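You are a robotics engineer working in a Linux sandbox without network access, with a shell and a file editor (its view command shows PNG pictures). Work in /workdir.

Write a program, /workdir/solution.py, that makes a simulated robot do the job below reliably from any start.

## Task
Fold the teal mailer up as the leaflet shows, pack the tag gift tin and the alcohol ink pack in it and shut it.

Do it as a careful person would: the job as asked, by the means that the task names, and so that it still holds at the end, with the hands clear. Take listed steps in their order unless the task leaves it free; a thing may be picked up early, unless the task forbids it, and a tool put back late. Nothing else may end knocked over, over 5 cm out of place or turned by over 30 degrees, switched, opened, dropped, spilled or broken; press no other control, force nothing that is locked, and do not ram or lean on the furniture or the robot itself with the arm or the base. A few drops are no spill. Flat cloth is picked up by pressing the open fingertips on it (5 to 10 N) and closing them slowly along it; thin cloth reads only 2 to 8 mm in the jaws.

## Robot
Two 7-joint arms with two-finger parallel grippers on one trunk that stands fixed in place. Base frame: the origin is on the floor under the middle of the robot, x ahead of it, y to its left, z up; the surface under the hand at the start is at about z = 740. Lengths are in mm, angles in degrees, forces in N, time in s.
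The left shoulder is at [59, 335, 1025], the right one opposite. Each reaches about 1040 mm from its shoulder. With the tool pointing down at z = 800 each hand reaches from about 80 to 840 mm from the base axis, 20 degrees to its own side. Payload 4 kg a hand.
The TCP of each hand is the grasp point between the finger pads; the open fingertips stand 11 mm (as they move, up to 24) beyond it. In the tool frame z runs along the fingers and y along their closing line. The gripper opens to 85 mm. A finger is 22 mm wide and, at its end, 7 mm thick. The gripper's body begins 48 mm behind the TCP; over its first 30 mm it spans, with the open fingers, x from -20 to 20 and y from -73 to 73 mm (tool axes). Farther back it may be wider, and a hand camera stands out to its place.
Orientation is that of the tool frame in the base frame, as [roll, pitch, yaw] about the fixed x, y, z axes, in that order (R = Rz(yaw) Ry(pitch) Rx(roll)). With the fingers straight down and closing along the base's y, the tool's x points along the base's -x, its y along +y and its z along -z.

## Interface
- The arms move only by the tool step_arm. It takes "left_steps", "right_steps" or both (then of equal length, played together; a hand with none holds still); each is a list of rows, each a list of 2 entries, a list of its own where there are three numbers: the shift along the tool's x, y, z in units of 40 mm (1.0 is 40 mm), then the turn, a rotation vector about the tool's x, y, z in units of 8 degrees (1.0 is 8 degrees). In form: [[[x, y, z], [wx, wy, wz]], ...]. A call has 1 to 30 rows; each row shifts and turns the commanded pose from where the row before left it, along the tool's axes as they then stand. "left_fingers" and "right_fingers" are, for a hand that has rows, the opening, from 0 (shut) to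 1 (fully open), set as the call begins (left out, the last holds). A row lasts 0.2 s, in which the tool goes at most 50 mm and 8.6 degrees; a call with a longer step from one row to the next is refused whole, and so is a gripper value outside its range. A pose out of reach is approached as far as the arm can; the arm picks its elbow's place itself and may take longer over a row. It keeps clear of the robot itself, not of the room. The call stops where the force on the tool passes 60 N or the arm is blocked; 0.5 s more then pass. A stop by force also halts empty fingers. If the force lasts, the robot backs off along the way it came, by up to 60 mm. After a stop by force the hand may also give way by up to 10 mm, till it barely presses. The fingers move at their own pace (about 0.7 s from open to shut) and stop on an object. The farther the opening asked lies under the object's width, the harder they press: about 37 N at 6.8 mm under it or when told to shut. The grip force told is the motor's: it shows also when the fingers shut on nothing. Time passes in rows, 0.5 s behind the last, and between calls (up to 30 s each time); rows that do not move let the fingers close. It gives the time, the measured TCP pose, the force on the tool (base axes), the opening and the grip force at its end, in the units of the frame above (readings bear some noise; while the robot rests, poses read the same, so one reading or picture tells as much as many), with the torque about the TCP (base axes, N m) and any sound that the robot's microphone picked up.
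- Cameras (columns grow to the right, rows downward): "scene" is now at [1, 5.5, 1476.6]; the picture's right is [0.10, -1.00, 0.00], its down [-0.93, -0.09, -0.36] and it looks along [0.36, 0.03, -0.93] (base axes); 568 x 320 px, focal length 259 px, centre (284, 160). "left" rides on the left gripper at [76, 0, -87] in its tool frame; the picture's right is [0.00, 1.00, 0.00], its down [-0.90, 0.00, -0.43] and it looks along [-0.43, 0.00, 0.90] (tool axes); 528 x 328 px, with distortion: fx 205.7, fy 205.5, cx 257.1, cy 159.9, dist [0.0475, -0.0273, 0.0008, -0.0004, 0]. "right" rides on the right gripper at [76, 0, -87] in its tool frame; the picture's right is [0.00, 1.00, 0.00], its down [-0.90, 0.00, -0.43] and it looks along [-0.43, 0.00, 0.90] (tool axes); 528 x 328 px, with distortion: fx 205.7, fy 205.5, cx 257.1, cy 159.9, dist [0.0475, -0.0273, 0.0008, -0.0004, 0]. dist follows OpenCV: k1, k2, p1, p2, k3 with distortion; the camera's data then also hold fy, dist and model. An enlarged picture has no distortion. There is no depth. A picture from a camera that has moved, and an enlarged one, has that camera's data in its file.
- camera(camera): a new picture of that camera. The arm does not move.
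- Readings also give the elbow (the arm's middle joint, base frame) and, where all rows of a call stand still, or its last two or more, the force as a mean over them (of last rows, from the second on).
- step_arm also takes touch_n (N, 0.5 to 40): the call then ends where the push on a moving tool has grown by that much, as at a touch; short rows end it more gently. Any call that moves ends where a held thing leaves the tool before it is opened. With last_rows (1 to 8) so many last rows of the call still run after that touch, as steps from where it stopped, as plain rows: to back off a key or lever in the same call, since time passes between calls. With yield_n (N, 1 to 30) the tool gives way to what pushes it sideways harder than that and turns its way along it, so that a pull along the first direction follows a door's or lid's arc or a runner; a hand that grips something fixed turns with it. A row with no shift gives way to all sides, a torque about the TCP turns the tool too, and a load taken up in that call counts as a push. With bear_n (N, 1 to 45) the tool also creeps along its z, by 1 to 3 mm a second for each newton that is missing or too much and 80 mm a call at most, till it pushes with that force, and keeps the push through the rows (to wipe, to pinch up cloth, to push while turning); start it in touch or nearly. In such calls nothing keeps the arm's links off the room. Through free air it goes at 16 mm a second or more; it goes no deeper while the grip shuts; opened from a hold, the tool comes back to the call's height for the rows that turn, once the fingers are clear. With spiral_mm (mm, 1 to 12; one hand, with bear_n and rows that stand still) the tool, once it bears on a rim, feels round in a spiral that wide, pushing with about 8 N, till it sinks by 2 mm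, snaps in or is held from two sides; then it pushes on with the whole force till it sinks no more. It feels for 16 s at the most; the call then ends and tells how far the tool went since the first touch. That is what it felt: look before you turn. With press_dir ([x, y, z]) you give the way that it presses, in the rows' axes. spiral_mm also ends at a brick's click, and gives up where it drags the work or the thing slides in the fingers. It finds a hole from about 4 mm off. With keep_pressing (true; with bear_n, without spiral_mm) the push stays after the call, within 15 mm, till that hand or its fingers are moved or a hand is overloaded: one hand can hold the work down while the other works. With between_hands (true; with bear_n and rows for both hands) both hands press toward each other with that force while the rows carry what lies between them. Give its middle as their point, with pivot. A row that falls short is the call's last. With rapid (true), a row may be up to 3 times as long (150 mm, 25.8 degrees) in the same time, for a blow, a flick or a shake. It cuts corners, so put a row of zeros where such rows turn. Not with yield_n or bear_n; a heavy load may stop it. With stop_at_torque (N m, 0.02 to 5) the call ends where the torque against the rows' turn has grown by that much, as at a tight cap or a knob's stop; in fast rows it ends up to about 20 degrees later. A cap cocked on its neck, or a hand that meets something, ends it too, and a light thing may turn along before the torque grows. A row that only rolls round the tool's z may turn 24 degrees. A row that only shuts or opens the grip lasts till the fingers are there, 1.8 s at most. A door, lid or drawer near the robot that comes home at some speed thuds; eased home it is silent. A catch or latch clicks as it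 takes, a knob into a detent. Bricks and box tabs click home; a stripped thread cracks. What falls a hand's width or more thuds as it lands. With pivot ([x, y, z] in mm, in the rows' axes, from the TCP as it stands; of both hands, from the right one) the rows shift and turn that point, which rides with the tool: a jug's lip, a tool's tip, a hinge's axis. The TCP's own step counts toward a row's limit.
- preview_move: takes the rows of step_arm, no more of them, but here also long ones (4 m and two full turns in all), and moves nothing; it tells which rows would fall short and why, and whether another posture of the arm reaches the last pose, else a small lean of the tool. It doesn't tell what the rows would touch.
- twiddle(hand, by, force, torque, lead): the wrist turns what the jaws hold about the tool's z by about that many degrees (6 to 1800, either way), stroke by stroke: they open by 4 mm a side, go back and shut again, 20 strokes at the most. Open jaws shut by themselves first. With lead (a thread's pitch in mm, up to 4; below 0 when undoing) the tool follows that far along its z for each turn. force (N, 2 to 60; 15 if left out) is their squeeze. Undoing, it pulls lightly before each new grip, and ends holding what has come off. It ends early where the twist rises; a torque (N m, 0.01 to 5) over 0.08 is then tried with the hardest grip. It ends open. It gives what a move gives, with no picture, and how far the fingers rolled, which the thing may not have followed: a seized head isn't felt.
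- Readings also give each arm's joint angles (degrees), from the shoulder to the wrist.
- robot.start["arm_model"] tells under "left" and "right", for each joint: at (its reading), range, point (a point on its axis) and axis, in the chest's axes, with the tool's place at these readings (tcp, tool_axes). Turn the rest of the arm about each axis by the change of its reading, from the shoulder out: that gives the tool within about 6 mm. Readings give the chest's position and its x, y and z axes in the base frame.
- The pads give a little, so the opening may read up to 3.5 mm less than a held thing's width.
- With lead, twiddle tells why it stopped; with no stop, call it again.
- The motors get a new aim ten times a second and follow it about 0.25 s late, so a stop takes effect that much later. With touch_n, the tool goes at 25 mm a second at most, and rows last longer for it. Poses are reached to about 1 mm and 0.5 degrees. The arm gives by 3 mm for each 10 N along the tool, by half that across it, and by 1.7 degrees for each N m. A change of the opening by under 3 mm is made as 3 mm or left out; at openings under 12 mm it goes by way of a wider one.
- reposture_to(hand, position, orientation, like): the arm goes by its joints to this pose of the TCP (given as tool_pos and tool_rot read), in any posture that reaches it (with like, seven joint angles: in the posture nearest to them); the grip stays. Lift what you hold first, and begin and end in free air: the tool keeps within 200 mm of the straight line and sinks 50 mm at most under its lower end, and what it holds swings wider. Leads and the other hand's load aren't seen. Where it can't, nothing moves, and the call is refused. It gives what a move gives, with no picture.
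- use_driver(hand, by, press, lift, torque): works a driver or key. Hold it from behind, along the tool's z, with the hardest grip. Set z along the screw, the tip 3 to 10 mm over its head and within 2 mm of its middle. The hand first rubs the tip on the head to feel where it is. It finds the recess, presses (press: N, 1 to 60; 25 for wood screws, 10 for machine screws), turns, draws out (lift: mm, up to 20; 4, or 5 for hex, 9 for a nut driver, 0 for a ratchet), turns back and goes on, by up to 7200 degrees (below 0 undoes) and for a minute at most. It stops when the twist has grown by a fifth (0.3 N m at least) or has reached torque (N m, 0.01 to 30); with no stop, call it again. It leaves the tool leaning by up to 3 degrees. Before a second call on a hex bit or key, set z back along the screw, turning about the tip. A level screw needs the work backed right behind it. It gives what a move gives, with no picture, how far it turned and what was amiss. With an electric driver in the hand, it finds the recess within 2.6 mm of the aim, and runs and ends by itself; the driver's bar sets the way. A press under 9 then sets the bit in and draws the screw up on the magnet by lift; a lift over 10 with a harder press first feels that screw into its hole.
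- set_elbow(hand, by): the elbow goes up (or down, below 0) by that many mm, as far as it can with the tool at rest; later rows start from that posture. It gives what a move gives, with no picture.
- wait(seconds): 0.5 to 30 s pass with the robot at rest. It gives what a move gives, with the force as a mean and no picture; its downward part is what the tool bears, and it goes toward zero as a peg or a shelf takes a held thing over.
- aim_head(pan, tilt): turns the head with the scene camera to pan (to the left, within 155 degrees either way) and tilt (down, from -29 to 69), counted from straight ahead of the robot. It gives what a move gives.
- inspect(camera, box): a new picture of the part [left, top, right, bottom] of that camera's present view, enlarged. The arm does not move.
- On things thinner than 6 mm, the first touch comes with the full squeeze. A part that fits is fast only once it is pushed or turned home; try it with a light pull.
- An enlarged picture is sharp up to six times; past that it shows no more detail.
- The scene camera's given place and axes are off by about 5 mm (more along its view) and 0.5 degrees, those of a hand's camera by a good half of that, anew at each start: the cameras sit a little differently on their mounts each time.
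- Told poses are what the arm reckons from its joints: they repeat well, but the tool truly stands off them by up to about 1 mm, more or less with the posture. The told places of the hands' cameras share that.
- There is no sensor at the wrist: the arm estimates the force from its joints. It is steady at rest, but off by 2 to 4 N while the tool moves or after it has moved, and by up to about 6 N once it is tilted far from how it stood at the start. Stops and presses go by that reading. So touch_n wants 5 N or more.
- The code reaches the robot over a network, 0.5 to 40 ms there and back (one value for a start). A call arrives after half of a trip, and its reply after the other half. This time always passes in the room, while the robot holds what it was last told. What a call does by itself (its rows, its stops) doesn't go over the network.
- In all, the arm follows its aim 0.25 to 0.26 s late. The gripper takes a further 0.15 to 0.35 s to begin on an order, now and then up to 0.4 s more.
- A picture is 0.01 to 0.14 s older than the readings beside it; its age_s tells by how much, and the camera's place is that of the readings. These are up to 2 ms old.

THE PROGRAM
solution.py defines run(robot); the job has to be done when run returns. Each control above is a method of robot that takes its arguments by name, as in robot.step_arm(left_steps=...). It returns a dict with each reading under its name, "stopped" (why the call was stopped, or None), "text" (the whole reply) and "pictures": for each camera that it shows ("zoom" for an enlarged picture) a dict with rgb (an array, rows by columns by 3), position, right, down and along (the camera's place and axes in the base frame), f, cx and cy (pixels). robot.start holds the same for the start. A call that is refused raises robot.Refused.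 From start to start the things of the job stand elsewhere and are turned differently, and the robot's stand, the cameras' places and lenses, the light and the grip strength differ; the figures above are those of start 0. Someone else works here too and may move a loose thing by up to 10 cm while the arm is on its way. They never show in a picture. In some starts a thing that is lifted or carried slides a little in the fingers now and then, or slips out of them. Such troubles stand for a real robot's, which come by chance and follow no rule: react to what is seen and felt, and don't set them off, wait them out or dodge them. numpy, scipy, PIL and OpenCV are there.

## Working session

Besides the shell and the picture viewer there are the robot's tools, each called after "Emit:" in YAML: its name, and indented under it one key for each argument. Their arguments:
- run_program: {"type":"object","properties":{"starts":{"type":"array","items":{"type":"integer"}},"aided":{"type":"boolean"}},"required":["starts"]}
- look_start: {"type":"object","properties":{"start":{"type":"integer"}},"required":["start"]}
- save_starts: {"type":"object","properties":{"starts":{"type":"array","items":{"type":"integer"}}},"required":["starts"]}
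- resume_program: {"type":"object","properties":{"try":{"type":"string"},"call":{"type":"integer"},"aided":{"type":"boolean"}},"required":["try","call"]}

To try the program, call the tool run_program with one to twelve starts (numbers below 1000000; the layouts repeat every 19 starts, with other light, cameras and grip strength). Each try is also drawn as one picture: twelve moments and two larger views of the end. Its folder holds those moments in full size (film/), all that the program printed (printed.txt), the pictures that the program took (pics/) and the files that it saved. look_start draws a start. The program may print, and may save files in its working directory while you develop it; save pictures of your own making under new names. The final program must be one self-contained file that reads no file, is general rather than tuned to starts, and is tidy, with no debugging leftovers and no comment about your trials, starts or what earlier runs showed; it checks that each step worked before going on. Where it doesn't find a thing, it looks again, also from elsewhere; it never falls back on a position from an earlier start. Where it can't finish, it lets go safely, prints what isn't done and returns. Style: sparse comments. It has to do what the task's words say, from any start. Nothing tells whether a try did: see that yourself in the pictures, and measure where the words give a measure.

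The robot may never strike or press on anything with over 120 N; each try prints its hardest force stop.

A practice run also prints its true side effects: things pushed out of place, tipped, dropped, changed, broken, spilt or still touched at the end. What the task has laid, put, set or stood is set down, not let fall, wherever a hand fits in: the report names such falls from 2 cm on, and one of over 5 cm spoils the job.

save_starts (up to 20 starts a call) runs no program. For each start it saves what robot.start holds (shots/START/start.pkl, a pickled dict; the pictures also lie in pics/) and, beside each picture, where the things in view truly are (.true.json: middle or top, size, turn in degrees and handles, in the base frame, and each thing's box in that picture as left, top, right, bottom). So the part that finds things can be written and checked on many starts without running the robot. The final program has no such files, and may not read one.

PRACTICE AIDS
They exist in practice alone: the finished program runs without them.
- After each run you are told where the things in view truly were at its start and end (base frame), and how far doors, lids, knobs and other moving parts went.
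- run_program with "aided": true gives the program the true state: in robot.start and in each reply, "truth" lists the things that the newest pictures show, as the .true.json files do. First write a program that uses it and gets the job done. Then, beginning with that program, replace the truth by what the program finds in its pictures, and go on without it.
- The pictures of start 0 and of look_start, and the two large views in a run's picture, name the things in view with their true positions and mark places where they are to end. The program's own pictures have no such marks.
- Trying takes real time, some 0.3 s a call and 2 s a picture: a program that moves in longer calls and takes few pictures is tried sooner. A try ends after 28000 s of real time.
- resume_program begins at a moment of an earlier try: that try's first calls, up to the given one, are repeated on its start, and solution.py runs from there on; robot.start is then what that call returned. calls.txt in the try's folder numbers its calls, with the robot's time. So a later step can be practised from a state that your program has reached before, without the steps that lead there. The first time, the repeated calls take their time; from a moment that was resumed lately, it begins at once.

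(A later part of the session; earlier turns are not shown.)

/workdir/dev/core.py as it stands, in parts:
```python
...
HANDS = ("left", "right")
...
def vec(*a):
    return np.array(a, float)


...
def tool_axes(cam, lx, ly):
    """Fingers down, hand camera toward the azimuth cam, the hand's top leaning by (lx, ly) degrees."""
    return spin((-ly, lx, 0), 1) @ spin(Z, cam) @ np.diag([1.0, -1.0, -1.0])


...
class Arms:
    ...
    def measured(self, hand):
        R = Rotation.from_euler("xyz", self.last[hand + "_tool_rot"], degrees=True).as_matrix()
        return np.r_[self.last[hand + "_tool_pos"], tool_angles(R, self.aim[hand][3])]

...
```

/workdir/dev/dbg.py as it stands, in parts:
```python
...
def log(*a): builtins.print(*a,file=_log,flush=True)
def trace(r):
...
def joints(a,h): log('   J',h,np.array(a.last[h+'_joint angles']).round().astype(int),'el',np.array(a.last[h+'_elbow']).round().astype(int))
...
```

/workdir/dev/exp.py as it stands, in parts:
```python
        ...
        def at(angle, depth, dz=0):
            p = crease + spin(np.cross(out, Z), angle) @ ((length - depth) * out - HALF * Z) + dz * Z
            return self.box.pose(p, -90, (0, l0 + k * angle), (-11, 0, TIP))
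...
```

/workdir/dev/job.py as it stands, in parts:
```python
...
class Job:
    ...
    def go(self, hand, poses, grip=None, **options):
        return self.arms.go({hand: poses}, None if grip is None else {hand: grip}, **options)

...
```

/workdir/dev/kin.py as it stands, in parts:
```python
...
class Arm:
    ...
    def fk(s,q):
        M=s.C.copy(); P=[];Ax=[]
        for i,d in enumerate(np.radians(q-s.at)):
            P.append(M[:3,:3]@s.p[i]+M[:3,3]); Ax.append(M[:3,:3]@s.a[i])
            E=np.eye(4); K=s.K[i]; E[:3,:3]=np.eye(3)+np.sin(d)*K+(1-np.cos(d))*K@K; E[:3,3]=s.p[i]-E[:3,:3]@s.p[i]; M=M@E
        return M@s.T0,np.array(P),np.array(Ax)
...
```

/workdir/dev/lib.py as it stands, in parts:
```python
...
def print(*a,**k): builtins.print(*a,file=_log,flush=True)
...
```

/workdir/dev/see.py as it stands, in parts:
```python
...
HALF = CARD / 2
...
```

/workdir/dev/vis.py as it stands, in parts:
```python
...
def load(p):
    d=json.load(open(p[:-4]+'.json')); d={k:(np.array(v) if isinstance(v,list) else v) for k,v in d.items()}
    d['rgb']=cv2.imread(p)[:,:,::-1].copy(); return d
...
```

```bash
cd /workdir; cat dev/dbg.py dev/head.py dev/mk dev/lg dev/kin.py dev/vv.py; ls runs | tail -12
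```

```text
import builtins, pickle, sys, json
np.set_printoptions(precision=1, suppress=True, linewidth=200)
_log=open('log.txt','w'); NCALL=[0]; EL={}; SEEN={}
def log(*a): builtins.print(*a,file=_log,flush=True)
def trace(r):
    NCALL[0]+=1
    if REC and 'q1' not in REC[-1]:
        REC[-1].update(q1={h:r[h+'_joint angles'] for h in HANDS},el={h:r[h+'_elbow'] for h in HANDS},t1=r['clock'],stopped=r['stopped'])
        with open('rec.pkl','ab') as f: pickle.dump(REC[-1],f)
    for h in HANDS:
        if abs(r[h+'_elbow'][1])>520 and abs(r[h+'_elbow'][1]-EL.get(h,0))>15: log('  ELBOW t=%.1f'%r['clock'],h,np.array(r[h+'_elbow'])); EL[h]=r[h+'_elbow'][1]
    for l in r['text'].split('\n'):
        if not any(l.startswith(k) for k in ('clock','left_','right_','left joints','right joints','chest','head','truth','stops so far')): log('  TEXT t=%.1f'%r['clock'],l[:200])
def truth(r): return {t['name']:t for t in r.get('truth',[])} if not isinstance(r.get('truth'),dict) else {t['name']:t for t in r['truth']['things']}
def short(n): return ''.join(w[0] for w in n.split()[2:]).upper() if n not in('teal mailer lid',) else 'LID'
def tframe(t): m=t['teal mailer']; return Frame(m['centre'][0],m['centre'][1],m['yaw'])
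def joints(a,h): log('   J',h,np.array(a.last[h+'_joint angles']).round().astype(int),'el',np.array(a.last[h+'_elbow']).round().astype(int))
def show(a,F,tag,hs=HANDS):
    log(tag,'t=%.1f'%a.last['clock'],*['| %s e%s F%s w%.1f j%.0f,%.0f'%(h[0],(a.measured(h)-a.aim[h])[:3]@F.R,a.force(h)@F.R,a.opening(h),*a.last[h+'_joint angles'][5:]) for h in hs])
def angles(a,F,tag,cams=('right',),hs=()):
    t={}
    if 'truth' not in a.last: return show(a,F,tag,hs)
    for c in cams: t.update(truth(a.robot.camera(camera=c)))
    s=' '.join(('%s=%.0f' if abs(x['now'])>5 else '%s=%.1f')%(short(n),x['now']) for n,x in sorted(t.items()) if 'now' in x and abs(x['now']-SEEN.get(n,0))>1.5)
    SEEN.update({n:x['now'] for n,x in t.items() if 'now' in x and abs(x['now']-SEEN.get(n,0))>1.5})
    if 'teal mailer' in t:
        m=t['teal mailer']; s+=' M%s y%d t%d'%(F.local(m['centre']),m['yaw'],m['tilt'])
    log(' >>',tag,'t=%.1f'%a.last['clock'],s,*['| %s e%s F%s'%(h[0],(a.measured(h)-a.aim[h])[:3]@F.R,a.force(h)@F.R) for h in hs]); return {short(n):x['now'] for n,x in t.items() if 'now' in x}
from scipy.spatial import cKDTree
def _box(x0,x1,y0,y1,z0,z1,s=4):
    g=[np.linspace(a,b,max(2,int(abs(b-a)/s)+1)) for a,b in((x0,x1),(y0,y1),(z0,z1))]
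    P=np.stack(np.meshgrid(*g,indexing='ij'),-1); m=np.zeros(P.shape[:3],bool)
    m[[0,-1]]=1;m[:,[0,-1]]=1;m[:,:,[0,-1]]=1; return P[m]
def cyl(r,z0,z1):
    a,z=np.meshgrid(np.linspace(0,6.28,50),np.arange(z0,z1,5)); return np.stack([r*np.cos(a),r*np.sin(a),z],-1).reshape(-1,3)
def _hand(w=0):
    f=w/85; tip=24.2-13.2*f**2.5; o=w/2; P=[]
    for s in (1,-1):
        P+=[_box(-11,11,s*o,s*(o+7),tip-6,tip),_box(-11,11,s*o,s*(o+12),tip-37,tip-6)]
        for z in np.arange(-85,tip-29,4):
            y=np.interp(z,[-85,-65,-50,-25,-15,-5],[42,62,55,38,25,12])*(1-f)+f*np.interp(z,[-85,-65,-48,-35,-20],[42,66,74,70,55])
            x=13 if z>-30 else 19.5
            P.append(_box(-x,x,s*(0 if z<-48 else o*(z+48)/(tip+19)),s*y,z,z+.1))
    P+=[cyl(38,-140,-85),cyl(46,-300,-140),_box(65,98,-14,14,-115,-83),_box(37,70,-10,10,-120,-105),_box(37,78,-50,50,-170,-138)]
    return np.vstack(P)
_HC={}
REC=[]
def watch(a,paths,grip):
    REC.append(dict(t=a.last['clock'],paths={h:np.array([a.aim[h],*p]) for h,p in paths.items()},q0={h:a.last[h+'_joint angles'] for h in paths}))
    n=max(map(len,paths.values())); best=(1e9,0)
    for i in sorted({*range(0,n,2),n-1}):
        P=[]
        for h in HANDS:
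            w=int(round(grip.get(h,a.opening(h))/17))*17
            if w not in _HC: _HC[w]=_hand(w)[::3]
            q=paths[h][i] if h in paths else a.aim[h]; P.append(_HC[w]@tool_axes(*q[3:]).T+q[:3])
        if np.linalg.norm(P[0].mean(0)-P[1].mean(0))<330: best=min(best,(cKDTree(P[0]).query(P[1],distance_upper_bound=25)[0].min(),i))
    if best[0]<20: log('  NEAR t=%.1f hands %.0f mm at row %d/%d'%(a.last['clock'],*best,n))
def keep(tag,r):
    pickle.dump(dict(pics=r['pictures'],truth=truth(r),**{k:r[k] for k in r if k.endswith(('_pos','_rot','_width'))}),open('d_%s.pkl'%tag,'wb'))

TR={}; NV=[0]
NAMES={'front':'front wall','back':'back wall','lid':'lid','tuck':'tuck flap'}
for _h in HANDS: NAMES.update({_h+' '+a:_h+' '+b for a,b in (('front ear','front ear'),('back ear','back ear'),('wing','lid wing'),('wall','outer wall'),('top','wall top'),('inner','inner wall'))})
def note(r): TR.update(truth(r))
def compare(j,views,share,known):
    v=j.mailer.values; s=''; NV[0]+=1
    pickle.dump(dict(pics=[{**w.picture,'rgb':cv2.imencode('.png',w.picture['rgb'])[1]} for w in views],mounts=[w.mount.copy() for w in views],known=known,values=dict(v),truth=dict(TR)),open('v_%02d.pkl'%NV[0],'wb'))
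    if 'teal mailer' in TR:
        m=TR['teal mailer']; s+=' err %.0f %.0f %.1f'%(v['x']-m['centre'][0],v['y']-m['centre'][1],wrap(v['yaw']-m['yaw']))
    for n in NAMES:
        t=TR.get('teal mailer '+NAMES[n],{}).get('now'); k=short('a b '+NAMES[n]) if n!='lid' else 'LID'
        if abs(v[n]-SEEN.get('v'+n,0))>4 or (t is not None and abs(t-v[n])>4 and abs(t-v[n]-SEEN.get('e'+n,0))>2):
            s+=' %s=%.0f'%(k,v[n])+('' if t is None else '/%.0f'%t); SEEN['v'+n]=v[n]; SEEN['e'+n]=0 if t is None else t-v[n]
    log('  V%d t=%.0f q%.2f (%.0f %.0f %.1f)'%(NV[0],j.arms.last['clock'],share,v['x'],v['y'],v['yaw'])+s); TR.clear()
def compare_item(it):
    t=TR.get(it.name); log('  item',it.name,it.frame.o[:2],'%.0f'%it.values['yaw'],'' if t is None else 'err %s %.0f'%(it.frame.o[:2]-t['centre'][:2],wrap(it.values['yaw']-t['yaw'],180))); TR.clear()
def begin(j,name):
    log('==',name,'t=%.1f'%j.arms.last['clock'])
    if j.box is None: return
    F=lambda f:[*map(float,f.o[:2]),float(f.yaw)]
    pickle.dump(dict(t=j.arms.last['clock'],aim=j.arms.aim,mounts=j.mounts,values=j.mailer.values,box=F(j.box),over=j.overview.picture,table=j.table,first=F(j.first_place),work=F(j.work_place),turning=j.turning_place),open('s_%s.pkl'%name.replace(' ','_'),'wb'))
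def pick_steps(j,steps):
    names=[n for n,_ in steps]; f=lambda k:[i for i,n in enumerate(names) if k in n][0]
    if STATE:
        import base64,zlib
        d=pickle.loads(zlib.decompress(base64.b64decode(STATE))); j.arms.aim=d['aim']; j.mounts=d['mounts']; j.mailer.values=d['values']; j.box=Frame(*d['box'])
        j.overview=View({**d['over'],'rgb':np.zeros((320,568,3),'u1')},j.mounts['scene']); j.table=d['table']; j.first_place=Frame(*d['first']); j.work_place=Frame(*d['work']); j.turning_place=d['turning']
    return steps[f(FIRST):f(LAST)+1]
"""Folds the teal mailer, packs the alcohol ink pack and the tag gift tin in it and shuts it."""
#!/usr/bin/env python3
"""mk [last]  |  mk RUN first [last]  |  mk final"""
import sys,glob,pickle,zlib,base64,re
a=sys.argv[1:]; R=lambda n:open('/workdir/dev/%s.py'%n).read()
if a==['final']:
    s=R('head')+R('core')+R('see')+R('job'); s=''.join(l for l in s.splitlines(True) if not l.rstrip().endswith('#D'))
else:
    state,first,last='','finding','shutting'
    if a and a[0][0].isdigit():
        d=sorted(glob.glob('/workdir/runs/%s*'%a[0]))[0]; first=a[1]; last=a[2] if len(a)>2 else last
        st=pickle.load(open([f for f in glob.glob(d+'/s_*.pkl') if first.replace(' ','_') in f.split('/')[-1]][0],'rb')); st['over'].pop('rgb')
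        state=base64.b64encode(zlib.compress(pickle.dumps(st))).decode()
        c=[l.split() for l in open(d+'/calls.txt') if l[0].isdigit()]
        print(d.split('/')[-1],'t',st['t'],'call',[x for x in c if abs(float(x[1])-st['t'])<0.07 and x[3] not in('camera','inspect')][-1:])
    elif a: last=a[0]
    s=R('core')+R('see')+R('dbg')+R('job')+'\nSTATE,FIRST,LAST=%r,%r,%r\n'%(state,first,last)
open('/workdir/solution.py','w').write(s); compile(s,'solution.py','exec')
#!/bin/bash
# lg [run] [grep pattern]
n=$1; [ -z "$n" -o "$n" = "-" ] && n=$(ls /workdir/runs | sort -V | tail -1 | cut -d_ -f1)
for d in /workdir/runs/$n*; do echo "#### $(basename $d)"; grep -E "${2:-.}" $d/log.txt | cut -c1-230 | sed 's/  */ /g; s/\[ /[/g; s/ \]/]/g'; tail -8 $d/printed.txt; done
import numpy as np, pickle
from scipy.spatial.transform import Rotation as Rot
class Arm:
    def __init__(s,start,h):
        m=start['arm_model'][h]; s.h=h; s.at=np.array(m['at']); s.rng=np.array(m['range'])
        s.C=np.eye(4); s.C[:3,3]=start['chest position']
        s.p=np.array(m['point']); s.a=np.array(m['axis']); s.a/=np.linalg.norm(s.a,axis=1)[:,None]
        s.T0=np.eye(4); s.T0[:3,:3]=Rot.from_matrix(np.array(m['tool_axes']).T).as_matrix(); s.T0[:3,3]=m['tcp']
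        s.K=[np.array([[0,-a[2],a[1]],[a[2],0,-a[0]],[-a[1],a[0],0]]) for a in s.a]
    def fk(s,q):
        M=s.C.copy(); P=[];Ax=[]
        for i,d in enumerate(np.radians(q-s.at)):
            P.append(M[:3,:3]@s.p[i]+M[:3,3]); Ax.append(M[:3,:3]@s.a[i])
            E=np.eye(4); K=s.K[i]; E[:3,:3]=np.eye(3)+np.sin(d)*K+(1-np.cos(d))*K@K; E[:3,3]=s.p[i]-E[:3,:3]@s.p[i]; M=M@E
        return M@s.T0,np.array(P),np.array(Ax)
    def ik(s,G,q,n=40,pull=0.15):
        q=np.array(q,float); lo,hi=s.rng.T; mid=(lo+hi)/2; half=(hi-lo)/2
        for it in range(n):
            M,P,Ax=s.fk(q)
            e=np.r_[G[:3,3]-M[:3,3],300*Rot.from_matrix(G[:3,:3]@M[:3,:3].T).as_rotvec()]
            J=np.vstack([np.cross(Ax,M[:3,3]-P).T,300*Ax.T])
            Ji=J.T@np.linalg.inv(J@J.T+100*np.eye(6))
            x=(q-mid)/half; g=-np.sign(x)*np.maximum(abs(x)-0.8,0)*2
            el=np.r_[np.cross(Ax[:3],P[3]-P[:3])[:,2],0,0,0,0]/400*pull
            k=min(1,60/max(np.linalg.norm(e),1e-9))
            dq=Ji@e*k+(np.eye(7)-Ji@J)@(g+el)*(0.5 if it<n-5 else 0)
            q=np.clip(q+np.degrees(dq),lo,hi)
        M,P,_=s.fk(q)
        return q,np.linalg.norm(G[:3,3]-M[:3,3])+5*np.degrees(Rot.from_matrix(G[:3,:3]@M[:3,:3].T).magnitude()),P
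# vv.py RUN n [n...]: overlays of the fitted model
exec(open('/workdir/dev/v.py').read())
def loadv(run,n):
    d=pickle.load(open(sorted(glob.glob('/workdir/runs/%s*'%run))[0]+'/v_%02d.pkl'%n,'rb'))
    d['views']=[View({**p,'rgb':cv2.imdecode(p['rgb'],1)},m) for p,m in zip(d['pics'],d['mounts'])]; return d
NAMES={'front':'front wall','back':'back wall','lid':'lid','tuck':'tuck flap'}
for _h in HANDS: NAMES.update({_h+' '+a:_h+' '+b for a,b in (('front ear','front ear'),('back ear','back ear'),('wing','lid wing'),('wall','outer wall'),('top','wall top'),('inner','inner wall'))})
def tvals(d):
    t=d['truth']; v={n:t['teal mailer '+k]['now'] for n,k in NAMES.items() if 'teal mailer '+k in t}
    if 'teal mailer' in t: m=t['teal mailer']; v.update(x=m['centre'][0],y=m['centre'][1],yaw=m['yaw'])
    return v
if __name__=='__main__' and len(sys.argv)>2:
    ims=[]
    for n in sys.argv[2:]:
        d=loadv(sys.argv[1],int(n)); M=Mailer(); M.values.update(d['values'])
        for v in d['views']:
            im=overlay(M,v,1.5 if v.size[1]<600 else 1); s=min(790/im.shape[1],490/im.shape[0]); ims.append(cv2.resize(im,None,fx=s,fy=s,interpolation=cv2.INTER_AREA))
    grid(ims,2 if len(ims)<5 else 3,scale=1 if len(ims)<5 else .75)
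064_start6
065_start13
066_start14
066_start15
066_start4
066_start6
067_start10
067_start13
068_start13
069_start13
070_start10
071_start10
```

```bash
cd /workdir; ls runs/070_start10 runs/071_start10 | head -60; ls shots | head -30; cat > /tmp/rk.py <<'E'
import sys,pickle,glob,numpy as np
sys.path.insert(0,'/workdir/dev')
exec(open('/workdir/dev/core.py').read().split('class Arms')[0])
from kin import Arm
np.set_printoptions(precision=0,suppress=True,linewidth=200)
def recs(run):
    R=[]
    with open(glob.glob('/workdir/runs/%s*'%run)[0]+'/rec.pkl','rb') as f:
        while True:
            try: R.append(pickle.load(f))
            except EOFError: return R
st=pickle.load(open('/workdir/shots/10/start.pkl','rb'))
A={h:Arm(st,h) for h in HANDS}
def G(p):
    M=np.eye(4); M[:3,:3]=tool_axes(*p[3:]); M[:3,3]=p[:3]; return M
if __name__=='__main__':
  print(A['right'].rng)
  for run in ('070','071'):
    for r in recs(run)[:60]:
        for h,P in r['paths'].items():
            if np.abs(P[-1]-P[0]).max()<30: continue
            q=np.array(r['q0'][h]); q1=np.array(r['q1'][h])
            for p in P[1:]:
                for _ in range(3):
                    M,Pj,Ax=A[h].fk(q); g=G(p)
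                    e=np.r_[g[:3,3]-M[:3,3],300*Rotation.from_matrix(g[:3,:3]@M[:3,:3].T).as_rotvec()]
                    J=np.vstack([np.cross(Ax,M[:3,3]-Pj).T,300*Ax.T])
                    q=q+np.degrees(np.linalg.pinv(J)@e)
            print('%.0f'%r['t'],h[0],len(P),np.array(r['q0'][h]),q1,q-q1,np.array(r['el'][h]))
E
python3 /tmp/rk.py | head -70
```

```text
runs/070_start10:
calls.txt
film
film.png
log.txt
pics
printed.txt
rec.pkl
s_the_front_wall.pkl
solution.py
v_01.pkl
v_02.pkl
v_03.pkl
v_04.pkl
v_05.pkl

runs/071_start10:
calls.txt
film
film.png
log.txt
pics
printed.txt
rec.pkl
solution.py
v_01.pkl
0
1
10
11
12
13
14
15
16
17
18
2
3
4
5
6
7
8
9
[[-175.  175.]
 [-126.  126.]
 [-175.  175.]
 [   2.  145.]
 [-175.  175.]
 [-117.  117.]
 [-175.  175.]]
134 l 9 [-33.  22. -58.  98.  20.  72. 151.] [-16.  47. -57. 103.  28.  34. 151.] [ 0. -0.  0.  0. -1. -0.  0.] [ 352.  422. 1314.]
137 l 4 [-16.  47. -57. 103.  28.  34. 151.] [ -3.  55. -44. 103.  33.  22. 146.] [-0.  0. -1.  0.  1.  0. -1.] [ 401.  357. 1270.]
142 r 11 [-34.  22. -59.  98.  20.  72. 150.] [ 20.  40. -42. 110.  38.  45.  97.] [-0.  0. -0. -0. -0. -0.  0.] [ 315. -246. 1349.]
145 r 3 [ 20.  40. -42. 110.  38.  45.  97.] [ 24.  45. -36. 113.  44.  37.  90.] [-0.  0.  0. -0. -0. -0.  0.] [ 330. -215. 1327.]
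149 r 8 [ 24.  46. -36. 112.  44.  37.  92.] [ 19.  43. -41. 108.  40.  44.  98.] [-0. -0.  0.  0. -0. -0.  0.] [ 330. -244. 1336.]
151 r 3 [ 19.  40. -42. 110.  38.  45.  97.] [ 24.  45. -37. 113.  44.  37.  91.] [-0. -0.  0.  0.  0. -0. -0.] [ 331. -217. 1326.]
155 r 8 [ 23.  46. -37. 112.  44.  38.  92.] [ 19.  43. -41. 108.  40.  45.  98.] [ 0. -0.  0.  0.  0. -0. -0.] [ 331. -246. 1336.]
158 r 7 [ 19.  40. -43. 110.  38.  45.  97.] [ 40.  36. -15. 127.  61.  21.  71.] [-2.  0. -2. -0.  2.  1. -2.] [ 251. -176. 1366.]
160 r 17 [ 40.  36. -15. 127.  61.  21.  71.] [ 28.  39.  13. 112. 124. -36.  30.] [ 0.  0.  0. -0. -0. -0.  0.] [ 298. -208. 1349.]
164 r 11 [ 28.  39.  13. 112. 124. -36.  30.] [ 40.  28.  11. 128. 120. -18.  26.] [ 0.  0.  0. -0. -0.  0. -0.] [ 215. -206. 1396.]
176 r 4 [ 40.  28.  11. 128. 120. -18.  26.] [ 54.  18.  28. 123. 142. -32.   3.] [ 1.  0.  1. -0. -0.  0. -0.] [ 141. -229. 1425.]
177 l 6 [ -2.  56. -43. 103.  34.  19. 146.] [-18.  47. -58. 105.  28.  35. 151.] [ 0. -0.  1.  0. -1. -0.  1.] [ 346.  431. 1317.]
179 l 8 [-18.  47. -58. 105.  28.  35. 151.] [-37.  26. -66.  97.  24.  74. 164.] [-1. -0. -1.  0.  0. -0. -0.] [ 195.  443. 1407.]
179 r 8 [ 54.  18.  28. 123. 142. -32.   3.] [ 30.   8.  40. 109. 154. -62.  22.] [ 1.  0.  1.  0. -0.  0.  0.] [ 121. -303. 1440.]
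134 l 9 [-33.  22. -58.  98.  20.  72. 151.] [-16.  48. -57. 103.  28.  35. 151.] [-0. -0.  0.  0. -0. -1.  1.] [ 353.  420. 1313.]
136 l 4 [-16.  48. -57. 103.  28.  35. 151.] [ -3.  55. -45. 103.  34.  22. 146.] [-0.  0. -0.  0.  1.  0. -1.] [ 402.  357. 1269.]
141 r 11 [-34.  22. -59.  98.  20.  72. 150.] [ 22.  41. -40. 112.  40.  41.  93.] [-0. -0. -0.  0. -0. -0.  0.] [ 317. -231. 1343.]
144 r 2 [ 22.  41. -40. 112.  40.  41.  93.] [ 24.  44. -36. 113.  44.  37.  91.] [ 0.  0.  0.  0.  0. -0.  0.] [ 329. -217. 1328.]
150 r 2 [ 22.  41. -40. 112.  40.  41.  94.] [ 24.  45. -36. 113.  44.  37.  91.] [-0. -0.  0.  0.  0. -0.  0.] [ 330. -217. 1327.]
159 r 3 [ 14.  48. -47. 104.  32.  51. 106.] [ 24.  45. -37. 113.  43.  38.  91.] [ 0. -0.  0.  0.  0. -1. -0.] [ 331. -218. 1327.]
163 r 5 [ 23.  46. -37. 112.  44.  38.  93.] [ 13.  50. -46. 101.  33.  52. 108.] [ 0. -0.  0. -0.  0. -0. -0.] [ 375. -265. 1296.]
174 r 2 [ 20.  42. -42. 112.  41.  42.  94.] [ 23.  45. -38. 113.  45.  38.  91.] [ 0.  0.  0.  0.  0. -0. -0.] [ 334. -223. 1325.]
181 r 2 [ 20.  42. -42. 112.  41.  42.  94.] [ 22.  45. -38. 113.  45.  38.  91.] [ 0.  0.  0.  0.  0. -0. -0.] [ 335. -223. 1325.]
187 r 2 [ 20.  42. -42. 112.  42.  42.  94.] [ 22.  45. -38. 113.  45.  38.  91.] [ 0.  0.  0.  0.  0. -1. -0.] [ 336. -224. 1324.]
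194 r 2 [ 20.  42. -42. 112.  42.  42.  94.] [ 22.  45. -38. 113.  45.  38.  91.] [-0.  0.  0.  0.  0. -1. -0.] [ 336. -224. 1325.]
202 r 3 [ 13.  49. -48. 104.  34.  52. 106.] [ 22.  45. -38. 113.  45.  38.  91.] [ 0. -0.  0. -0.  0. -0. -0.] [ 336. -225. 1325.]
206 r 5 [ 22.  46. -38. 112.  46.  38.  92.] [ 12.  51. -47. 101.  34.  53. 108.] [ 0. -0.  0. -0.  0. -0. -0.] [ 378. -270. 1294.]
```

```bash
cd /workdir; python3 - <<'E'
import pickle,numpy as np
st=pickle.load(open('shots/10/start.pkl','rb'))
print(st['arm_model']['right']); print(st['chest position'],st['chest axes'],st['right_elbow'],st['right_joint angles'])
import sys; sys.path.insert(0,'dev'); from kin import Arm
A=Arm(st,'right'); print(A.fk(np.array(st['right_joint angles']))[1].round())
E
grep -n "set_elbow" -r runs/*/calls.txt | head -5; grep -n "set_elbow" dev/*.py | head
```

```text
{'at': [-17.33, 28.06, -52.49, 77.94, 22.16, 84.51, 146.09], 'range': [[-175.0, 175.0], [-126.0, 126.0], [-175.0, 175.0], [2.0, 145.0], [-175.0, 175.0], [-117.0, 117.0], [-175.0, 175.0]], 'point': [[60.0, -330.0, -128.4], [58.4, -335.1, 0.0], [151.0, -370.7, 185.6], [242.4, -395.1, 373.7], [411.5, -274.5, 356.1], [499.0, -215.6, 345.9], [499.1, -215.8, 178.5]], 'axis': [[0.0, 0.0, 1.0], [0.2978, 0.9546, 0.0], [-0.4491, 0.1401, -0.8824], [-0.4868, 0.7898, 0.3732], [-0.8265, -0.5547, 0.0957], [-0.5575, 0.8302, -0.0024], [-0.0013, 0.002, 1.0]], 'slides': [False, False, False, False, False, False, False], 'tcp': [499.3, -216.1, 36.4], 'tool_axes': [[-1.0, 0.0005, -0.0013], [0.0005, 1.0, -0.002], [0.0013, -0.002, -1.0]]}
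[0.1, -0.0, 1024.7] [[1.0, 0.0004, 0.0], [-0.0004, 1.0, 0.0], [0.0, 0.0, 1.0]] [243.1, -395.1, 1397.9] [-17.3, 28.1, -52.5, 77.9, 22.2, 84.5, 146.1]
[[  60. -330.  896.]
 [  59. -335. 1025.]
 [ 151. -371. 1210.]
 [ 243. -395. 1398.]
 [ 412. -274. 1381.]
 [ 499. -215. 1371.]
 [ 499. -216. 1203.]]
```

```bash
cd /workdir; python3 - <<'E'
import sys; sys.path.insert(0,'dev'); from ed import ed
ed('core','''class Arms:
    def __init__(self, robot):
        self.robot, self.last = robot, robot.start
        self.aim, self.holding = {}, False
''','''class Chain:
    """An arm's joints. The robot follows rows with the least joint motion, which can swing an elbow far out."""

    def __init__(self, start, hand):
        model = start["arm_model"][hand]
        self.at, self.axes = np.array(model["at"]), np.array(model["axis"])
        self.points = np.array([*model["point"], model["tcp"]]) + start["chest position"]

    def links(self, angles):
        axes, points = self.axes.copy(), self.points.copy()
        turns = Rotation.from_rotvec(self.axes * np.radians(angles - self.at)[:, None]).as_matrix()
        for k in range(6, -1, -1):
            axes[k:] = axes[k:] @ turns[k].T
            points[k:] = (points[k:] - points[k]) @ turns[k].T + points[k]
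        return axes, points

    def elbows(self, angles, path):
        """How far to the side the elbow stands after each step of the path."""
        axes, points = self.links(angles)
        for a, b in zip(path, path[1:]):
            step = np.r_[b[:3] - a[:3], Rotation.from_matrix(tool_axes(*b[3:]) @ tool_axes(*a[3:]).T).as_rotvec()]
            for _ in range(2):
                J = np.vstack([np.cross(axes, points[7] - points[:7]).T, axes.T])
                angles = angles + np.degrees(np.linalg.pinv(J) @ step / 2)
                axes, points = self.links(angles)
            yield abs(points[3, 1])


class Arms:
    def __init__(self, robot):
        self.robot, self.last = robot, robot.start
        self.chains = {hand: Chain(robot.start, hand) for hand in HANDS}
        self.aim, self.holding = {}, False
''','''    def tangled(self, hand):
        elbow = self.last[hand + "_elbow"]
        return self.last[hand + "_joint angles"][5] < 12 or not 250 < abs(elbow[1]) < 480 or elbow[2] < 1330
''','''    def roomy_rows(self, hand, path):
        """How many rows may be played before the elbow stands out too far. Draws the elbow in where that helps."""
        for raised in (False, True):
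            now = abs(self.last[hand + "_elbow"][1])
            sides = np.array([*self.chains[hand].elbows(self.last[hand + "_joint angles"], [self.aim[hand], *path[:30]])])
            count = np.argmax(np.r_[sides, np.inf] > max(ELBOW_ROOM, now + 3))
            if count == len(sides):
                return 30
            if raised or count > 3 or now < ELBOW_ROOM - 50:
                return max(count, 3)
            t0 = self.last['clock']; joints(self, hand)  #D
            self.last = self.robot.set_elbow(hand=hand, by=200)
            trace(self.last); log('  set_elbow t=%.1f %.1f s' % (t0, self.last['clock'] - t0), (self.measured(hand) - self.aim[hand])); joints(self, hand)  #D

    def tangled(self, hand):
        elbow = self.last[hand + "_elbow"]
        return self.last[hand + "_joint angles"][5] < 12 or not 250 < abs(elbow[1]) < 480 or elbow[2] < 1330
''','''            part = {h: p[:30] for h, p in paths.items()}
''','''            count = min(self.roomy_rows(h, p) for h, p in paths.items())
            part = {h: p[:count] for h, p in paths.items()}
''','''                paths = {h: p[30:] for h, p in paths.items()}
''','''                paths = {h: p[count:] for h, p in paths.items()}
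''','''TIP = 24.2
''','''TIP = 24.2
ELBOW_ROOM = 460
''')
ed('job','''cam, push, top, rows, sag=0):''','''cam, push, top, sag=0):''',
'''for a in np.linspace(0, top, rows + 1)[1:]]
            self.go(hand, [at(0, depth, dz - 3), *arc], speed=40)''','''for a in range(2, top + 1, 2)]
            self.go(hand, [at(0, depth, dz - 3), *arc])''',
'''-109, 4.5, 40, 8, 1)''','''-109, 4.5, 40, 1)''',
'''"front", 8, vec(24, -56.5, HALF), -Y, 68.5, -90, 7.5, 42, 6)''','''"front", 12, vec(24, -56.5, HALF), -Y, 68.5, -90, 7.5, 42)''',
'''8, top, out, 68.8, cam, 7, 55, 7)''','''12, top, out, 68.8, cam, 7, 54)''',
'''77, cam, 6, 50, 7)''','''77, cam, 6, 50)''')
ed('dbg',"abs(r[h+'_elbow'][1])>520","abs(r[h+'_elbow'][1])>470")
E
cat >> /tmp/rk.py <<'E'
E
cat > /tmp/rk2.py <<'E'
exec(open('/tmp/rk.py').read().split("if __name__")[0])
import time
C={h:Chain(st,h) for h in HANDS}
for r in recs('070'):
    for h,P in r['paths'].items():
        if np.abs(P[-1]-P[0]).max()<30: continue
        t=time.time(); e=list(C[h].elbows(r['q0'][h],P)); print(h,len(P),'%.0f %.0f max %.0f %.3f'%(e[-1],r['el'][h][1],max(e),time.time()-t))
E
python3 /tmp/rk2.py; dev/mk "left side"
```

```text
left 9 418 422 max 433 0.006
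left 4 359 357 max 403 0.002
right 11 245 -246 max 417 0.007
right 3 216 -215 max 227 0.002
right 8 244 -244 max 244 0.005
right 3 218 -217 max 229 0.002
right 8 247 -246 max 247 0.005
right 7 201 -176 max 245 0.004
right 17 212 -208 max 223 0.011
right 11 207 -206 max 218 0.007
right 4 228 -229 max 228 0.002
left 6 432 431 max 432 0.004
left 8 443 443 max 448 0.005
right 8 305 -303 max 305 0.005
```

Emit:
run_program:
  starts: [13,10]
  aided: true

```text
start 13: the program ran to its end; ended at 391 s after 249 calls; force stops 1, the hardest at 80 N; side effects: order mailer is still touched; order mailer right inner is still touched; picture: runs/072_start13/film.png
truly, at the start (base frame, mm): teal mailer middle [523.0, 114.0, 741.0], turned -58.0 degrees; tag gift tin middle [503.0, 381.0, 748.0], turned -147.0 degrees; teal mailer inside top [527.0, 116.0, 743.0], turned -58.0 degrees; alcohol ink pack middle [549.0, -365.0, 754.0], turned 62.0 degrees; teal mailer right front ear middle [509.0, -32.0, 741.0], turned to -0.0 degrees (shut 90.0, open 0.0); teal mailer left inner wall middle [415.0, 285.0, 741.0], turned to 0.0 degrees (shut 90.0, open 0.0); teal mailer left wall top middle [434.0, 254.0, 741.0], turned to 0.0 degrees (shut 90.0, open 0.0); teal mailer left outer wall middle [455.0, 222.0, 741.0], turned to -0.0 degrees (shut 90.0, open 0.0); teal mailer left back ear middle [537.0, 259.0, 741.0], turned to 0.0 degrees (shut 90.0, open 0.0); teal mailer front wall middle [447.0, 65.0, 741.0], turned to 0.0 degrees (shut 90.0, open 0.0); teal mailer left front ear middle [386.0, 163.0, 741.0], turned to -0.0 degrees (shut 90.0, open 0.0); teal mailer right wall top middle [612.0, -27.0, 741.0], turned to 0.0 degrees (shut 90.0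, open 0.0); teal mailer right outer wall middle [592.0, 5.0, 741.0], turned to -0.0 degrees (shut 90.0, open 0.0); teal mailer right inner wall middle [632.0, -58.0, 741.0], turned to 0.0 degrees (shut 90.0, open 0.0); teal mailer left lid wing middle [618.0, 301.0, 741.0], turned to 0.0 degrees (shut 90.0, open 0.0); teal mailer back wall middle [600.0, 162.0, 741.0], turned to -0.0 degrees (shut 90.0, open 0.0)
truly, at the end (base frame, mm): teal mailer middle [467.0, 3.0, 741.0], turned -89.0 degrees; tag gift tin middle [503.0, 381.0, 748.0], turned -147.0 degrees; teal mailer inside top [471.0, 3.0, 743.0], turned -89.0 degrees; alcohol ink pack middle [549.0, -365.0, 754.0], turned 62.0 degrees; teal mailer front wall middle [409.0, 1.0, 776.0], turned to 88.7 degrees (shut 90.0, open 0.0); teal mailer right inner wall middle [471.0, -164.0, 775.0], turned to 94.1 degrees (shut 90.0, open 0.0); teal mailer back wall middle [524.0, 4.0, 776.0], turned to 88.0 degrees (shut 90.0, open 0.0); teal mailer left front ear middle [432.0, 94.0, 775.0], turned to 85.2 degrees (shut 90.0, open 0.0); teal mailer left back ear middle [497.0, 96.0, 775.0], turned to 83.1 degrees (shut 90.0, open 0.0); teal mailer right wall top middle [471.0, -163.0, 741.0], turned to 0.1 degrees (shut 90.0, open 0.0); teal mailer right front ear middle [437.0, -90.0, 775.0], turned to 85.0 degrees (shut 90.0, open 0.0); teal mailer right outer wall middle [470.0, -125.0, 741.0], turned to -0.0 degrees (shut 90.0, open 0.0); teal mailer right lid wing middle [531.0, -104.0, 865.0], turned to 1.1 degrees (shut 90.0, open 0.0); teal mailer right back ear middle [502.0, -89.0, 775.0], turned to 83.5 degrees (shut 90.0, open 0.0); teal mailer left outer wall middle [464.0, 131.0, 742.0], turned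 to 0.3 degrees (shut 90.0, open 0.0); teal mailer lid middle [529.0, 4.0, 865.0], turned to -1.1 degrees (shut 90.0, open 0.0)
truly, parts that move: teal mailer right front ear turns from 90 (shut) to 0 (open) degrees: -0 at the start, -37.9 to 147.5 on the way, 85 at the end; teal mailer left inner wall turns from 90 (shut) to 0 (open) degrees: 0 at the start, 0 to 0.8 on the way, 0.2 at the end; teal mailer left wall top turns from 90 (shut) to 0 (open) degrees: 0 at the start, -0.6 to 0.6 on the way, -0.2 at the end; teal mailer left outer wall turns from 90 (shut) to 0 (open) degrees: -0 at the start, -1.9 to 0.6 on the way, 0.3 at the end; teal mailer left back ear turns from 90 (shut) to 0 (open) degrees: 0 at the start, -31.4 to 144 on the way, 83.1 at the end; teal mailer front wall turns from 90 (shut) to 0 (open) degrees: 0 at the start, 0 to 149.5 on the way, 88.7 at the end; teal mailer left front ear turns from 90 (shut) to 0 (open) degrees: -0 at the start, -37.9 to 147.9 on the way, 85.2 at the end; teal mailer right wall top turns from 90 (shut) to 0 (open) degrees: 0 at the start, -0.1 to 25.6 on the way, 0.1 at the end
Not done: the right side, the left side (stopped in row 3 (right hand): the force on the tool passed its limit at 80 N (the readings are from after the stop); the commanded pose is now the measured one).

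start 10: the program ran to its end; ended at 380 s after 242 calls; force stops 1, the hardest at 74 N; side effects: order mailer is still touched; order mailer right inner is still touched; picture: runs/072_start10/film.png
truly, at the start (base frame, mm): teal mailer middle [390.0, 22.0, 741.0], turned -80.0 degrees; tag gift tin middle [386.0, 327.0, 748.0], turned -40.0 degrees; teal mailer inside top [393.0, 23.0, 743.0], turned -80.0 degrees; alcohol ink pack middle [401.0, -374.0, 754.0], turned -28.0 degrees; teal mailer left back ear middle [458.0, 151.0, 741.0], turned to 0.0 degrees (shut 90.0, open 0.0); teal mailer left lid wing middle [549.0, 159.0, 741.0], turned to 0.0 degrees (shut 90.0, open 0.0); teal mailer left inner wall middle [355.0, 222.0, 741.0], turned to 0.0 degrees (shut 90.0, open 0.0); teal mailer left wall top middle [361.0, 186.0, 741.0], turned to 0.0 degrees (shut 90.0, open 0.0); teal mailer left outer wall middle [368.0, 148.0, 741.0], turned to -0.0 degrees (shut 90.0, open 0.0); teal mailer right inner wall middle [424.0, -178.0, 741.0], turned to 0.0 degrees (shut 90.0, open 0.0); teal mailer right wall top middle [418.0, -141.0, 741.0], turned to 0.0 degrees (shut 90.0, open 0.0); teal mailer right back ear middle [498.0, -76.0, 741.0], turned to 0.0 degrees (shut 90.0, open 0.0); teal mailer back wall middle [479.0, 38.0, 741.0], turned to -0.0 degrees (shut 90.0, open 0.0); teal mailer lid middle [567.0, 53.0, 741.0], turned to -0.0 degrees (shut 90.0, open 0.0); teal mailer right outer wall middle [411.0, -104.0, 741.0], turned to -0.0 degrees (shut 90.0, open 0.0); teal mailer right lid wing middle [586.0, -53.0, 741.0], turned to 0.0 degrees (shut 90.0, open 0.0)
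truly, at the end (base frame, mm): teal mailer middle [467.0, 3.0, 741.0], turned -90.0 degrees; tag gift tin middle [387.0, 340.0, 748.0], turned 0.0 degrees; teal mailer inside top [471.0, 3.0, 743.0], turned -90.0 degrees; alcohol ink pack middle [401.0, -374.0, 754.0], turned -28.0 degrees; teal mailer front wall middle [410.0, 3.0, 776.0], turned to 88.4 degrees (shut 90.0, open 0.0); teal mailer right inner wall middle [468.0, -165.0, 775.0], turned to 92.3 degrees (shut 90.0, open 0.0); teal mailer back wall middle [525.0, 3.0, 776.0], turned to 88.5 degrees (shut 90.0, open 0.0); teal mailer left front ear middle [435.0, 95.0, 775.0], turned to 85.0 degrees (shut 90.0, open 0.0); teal mailer left back ear middle [499.0, 96.0, 775.0], turned to 83.3 degrees (shut 90.0, open 0.0); teal mailer right wall top middle [468.0, -163.0, 741.0], turned to -0.0 degrees (shut 90.0, open 0.0); teal mailer right front ear middle [435.0, -89.0, 775.0], turned to 85.4 degrees (shut 90.0, open 0.0); teal mailer right outer wall middle [468.0, -125.0, 741.0], turned to -0.0 degrees (shut 90.0, open 0.0); teal mailer right lid wing middle [528.0, -105.0, 865.0], turned to 1.1 degrees (shut 90.0, open 0.0); teal mailer right back ear middle [500.0, -90.0, 775.0], turned to 83.1 degrees (shut 90.0, open 0.0); teal mailer left outer wall middle [467.0, 131.0, 742.0], turned to 0.3 degrees (shut 90.0, open 0.0); teal mailer lid middle [528.0, 3.0, 865.0], turned to -0.9 degrees (shut 90.0, open 0.0)
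truly, parts that move: teal mailer left back ear turns from 90 (shut) to 0 (open) degrees: 0 at the start, -40.2 to 144.5 on the way, 83.3 at the end; teal mailer left lid wing turns from 90 (shut) to 0 (open) degrees: 0 at the start, 0 to 0 on the way, -0 at the end; teal mailer left inner wall turns from 90 (shut) to 0 (open) degrees: 0 at the start, 0 to 1.1 on the way, 0.2 at the end; teal mailer left wall top turns from 90 (shut) to 0 (open) degrees: 0 at the start, -0.6 to 0.7 on the way, -0.2 at the end; teal mailer left outer wall turns from 90 (shut) to 0 (open) degrees: -0 at the start, -2.4 to 0.5 on the way, 0.3 at the end; teal mailer right inner wall turns from 90 (shut) to 0 (open) degrees: 0 at the start, 0 to 154.3 on the way, 92.3 at the end; teal mailer right wall top turns from 90 (shut) to 0 (open) degrees: 0 at the start, -0.3 to 25.6 on the way, -0 at the end; teal mailer right back ear turns from 90 (shut) to 0 (open) degrees: 0 at the start, -40.2 to 144.3 on the way, 83.1 at the end
Not done: the right side, the left side (stopped in row 3 (right hand): the force on the tool passed its limit at 74 N (the readings are from after the stop); the commanded pose is now the measured one).
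```

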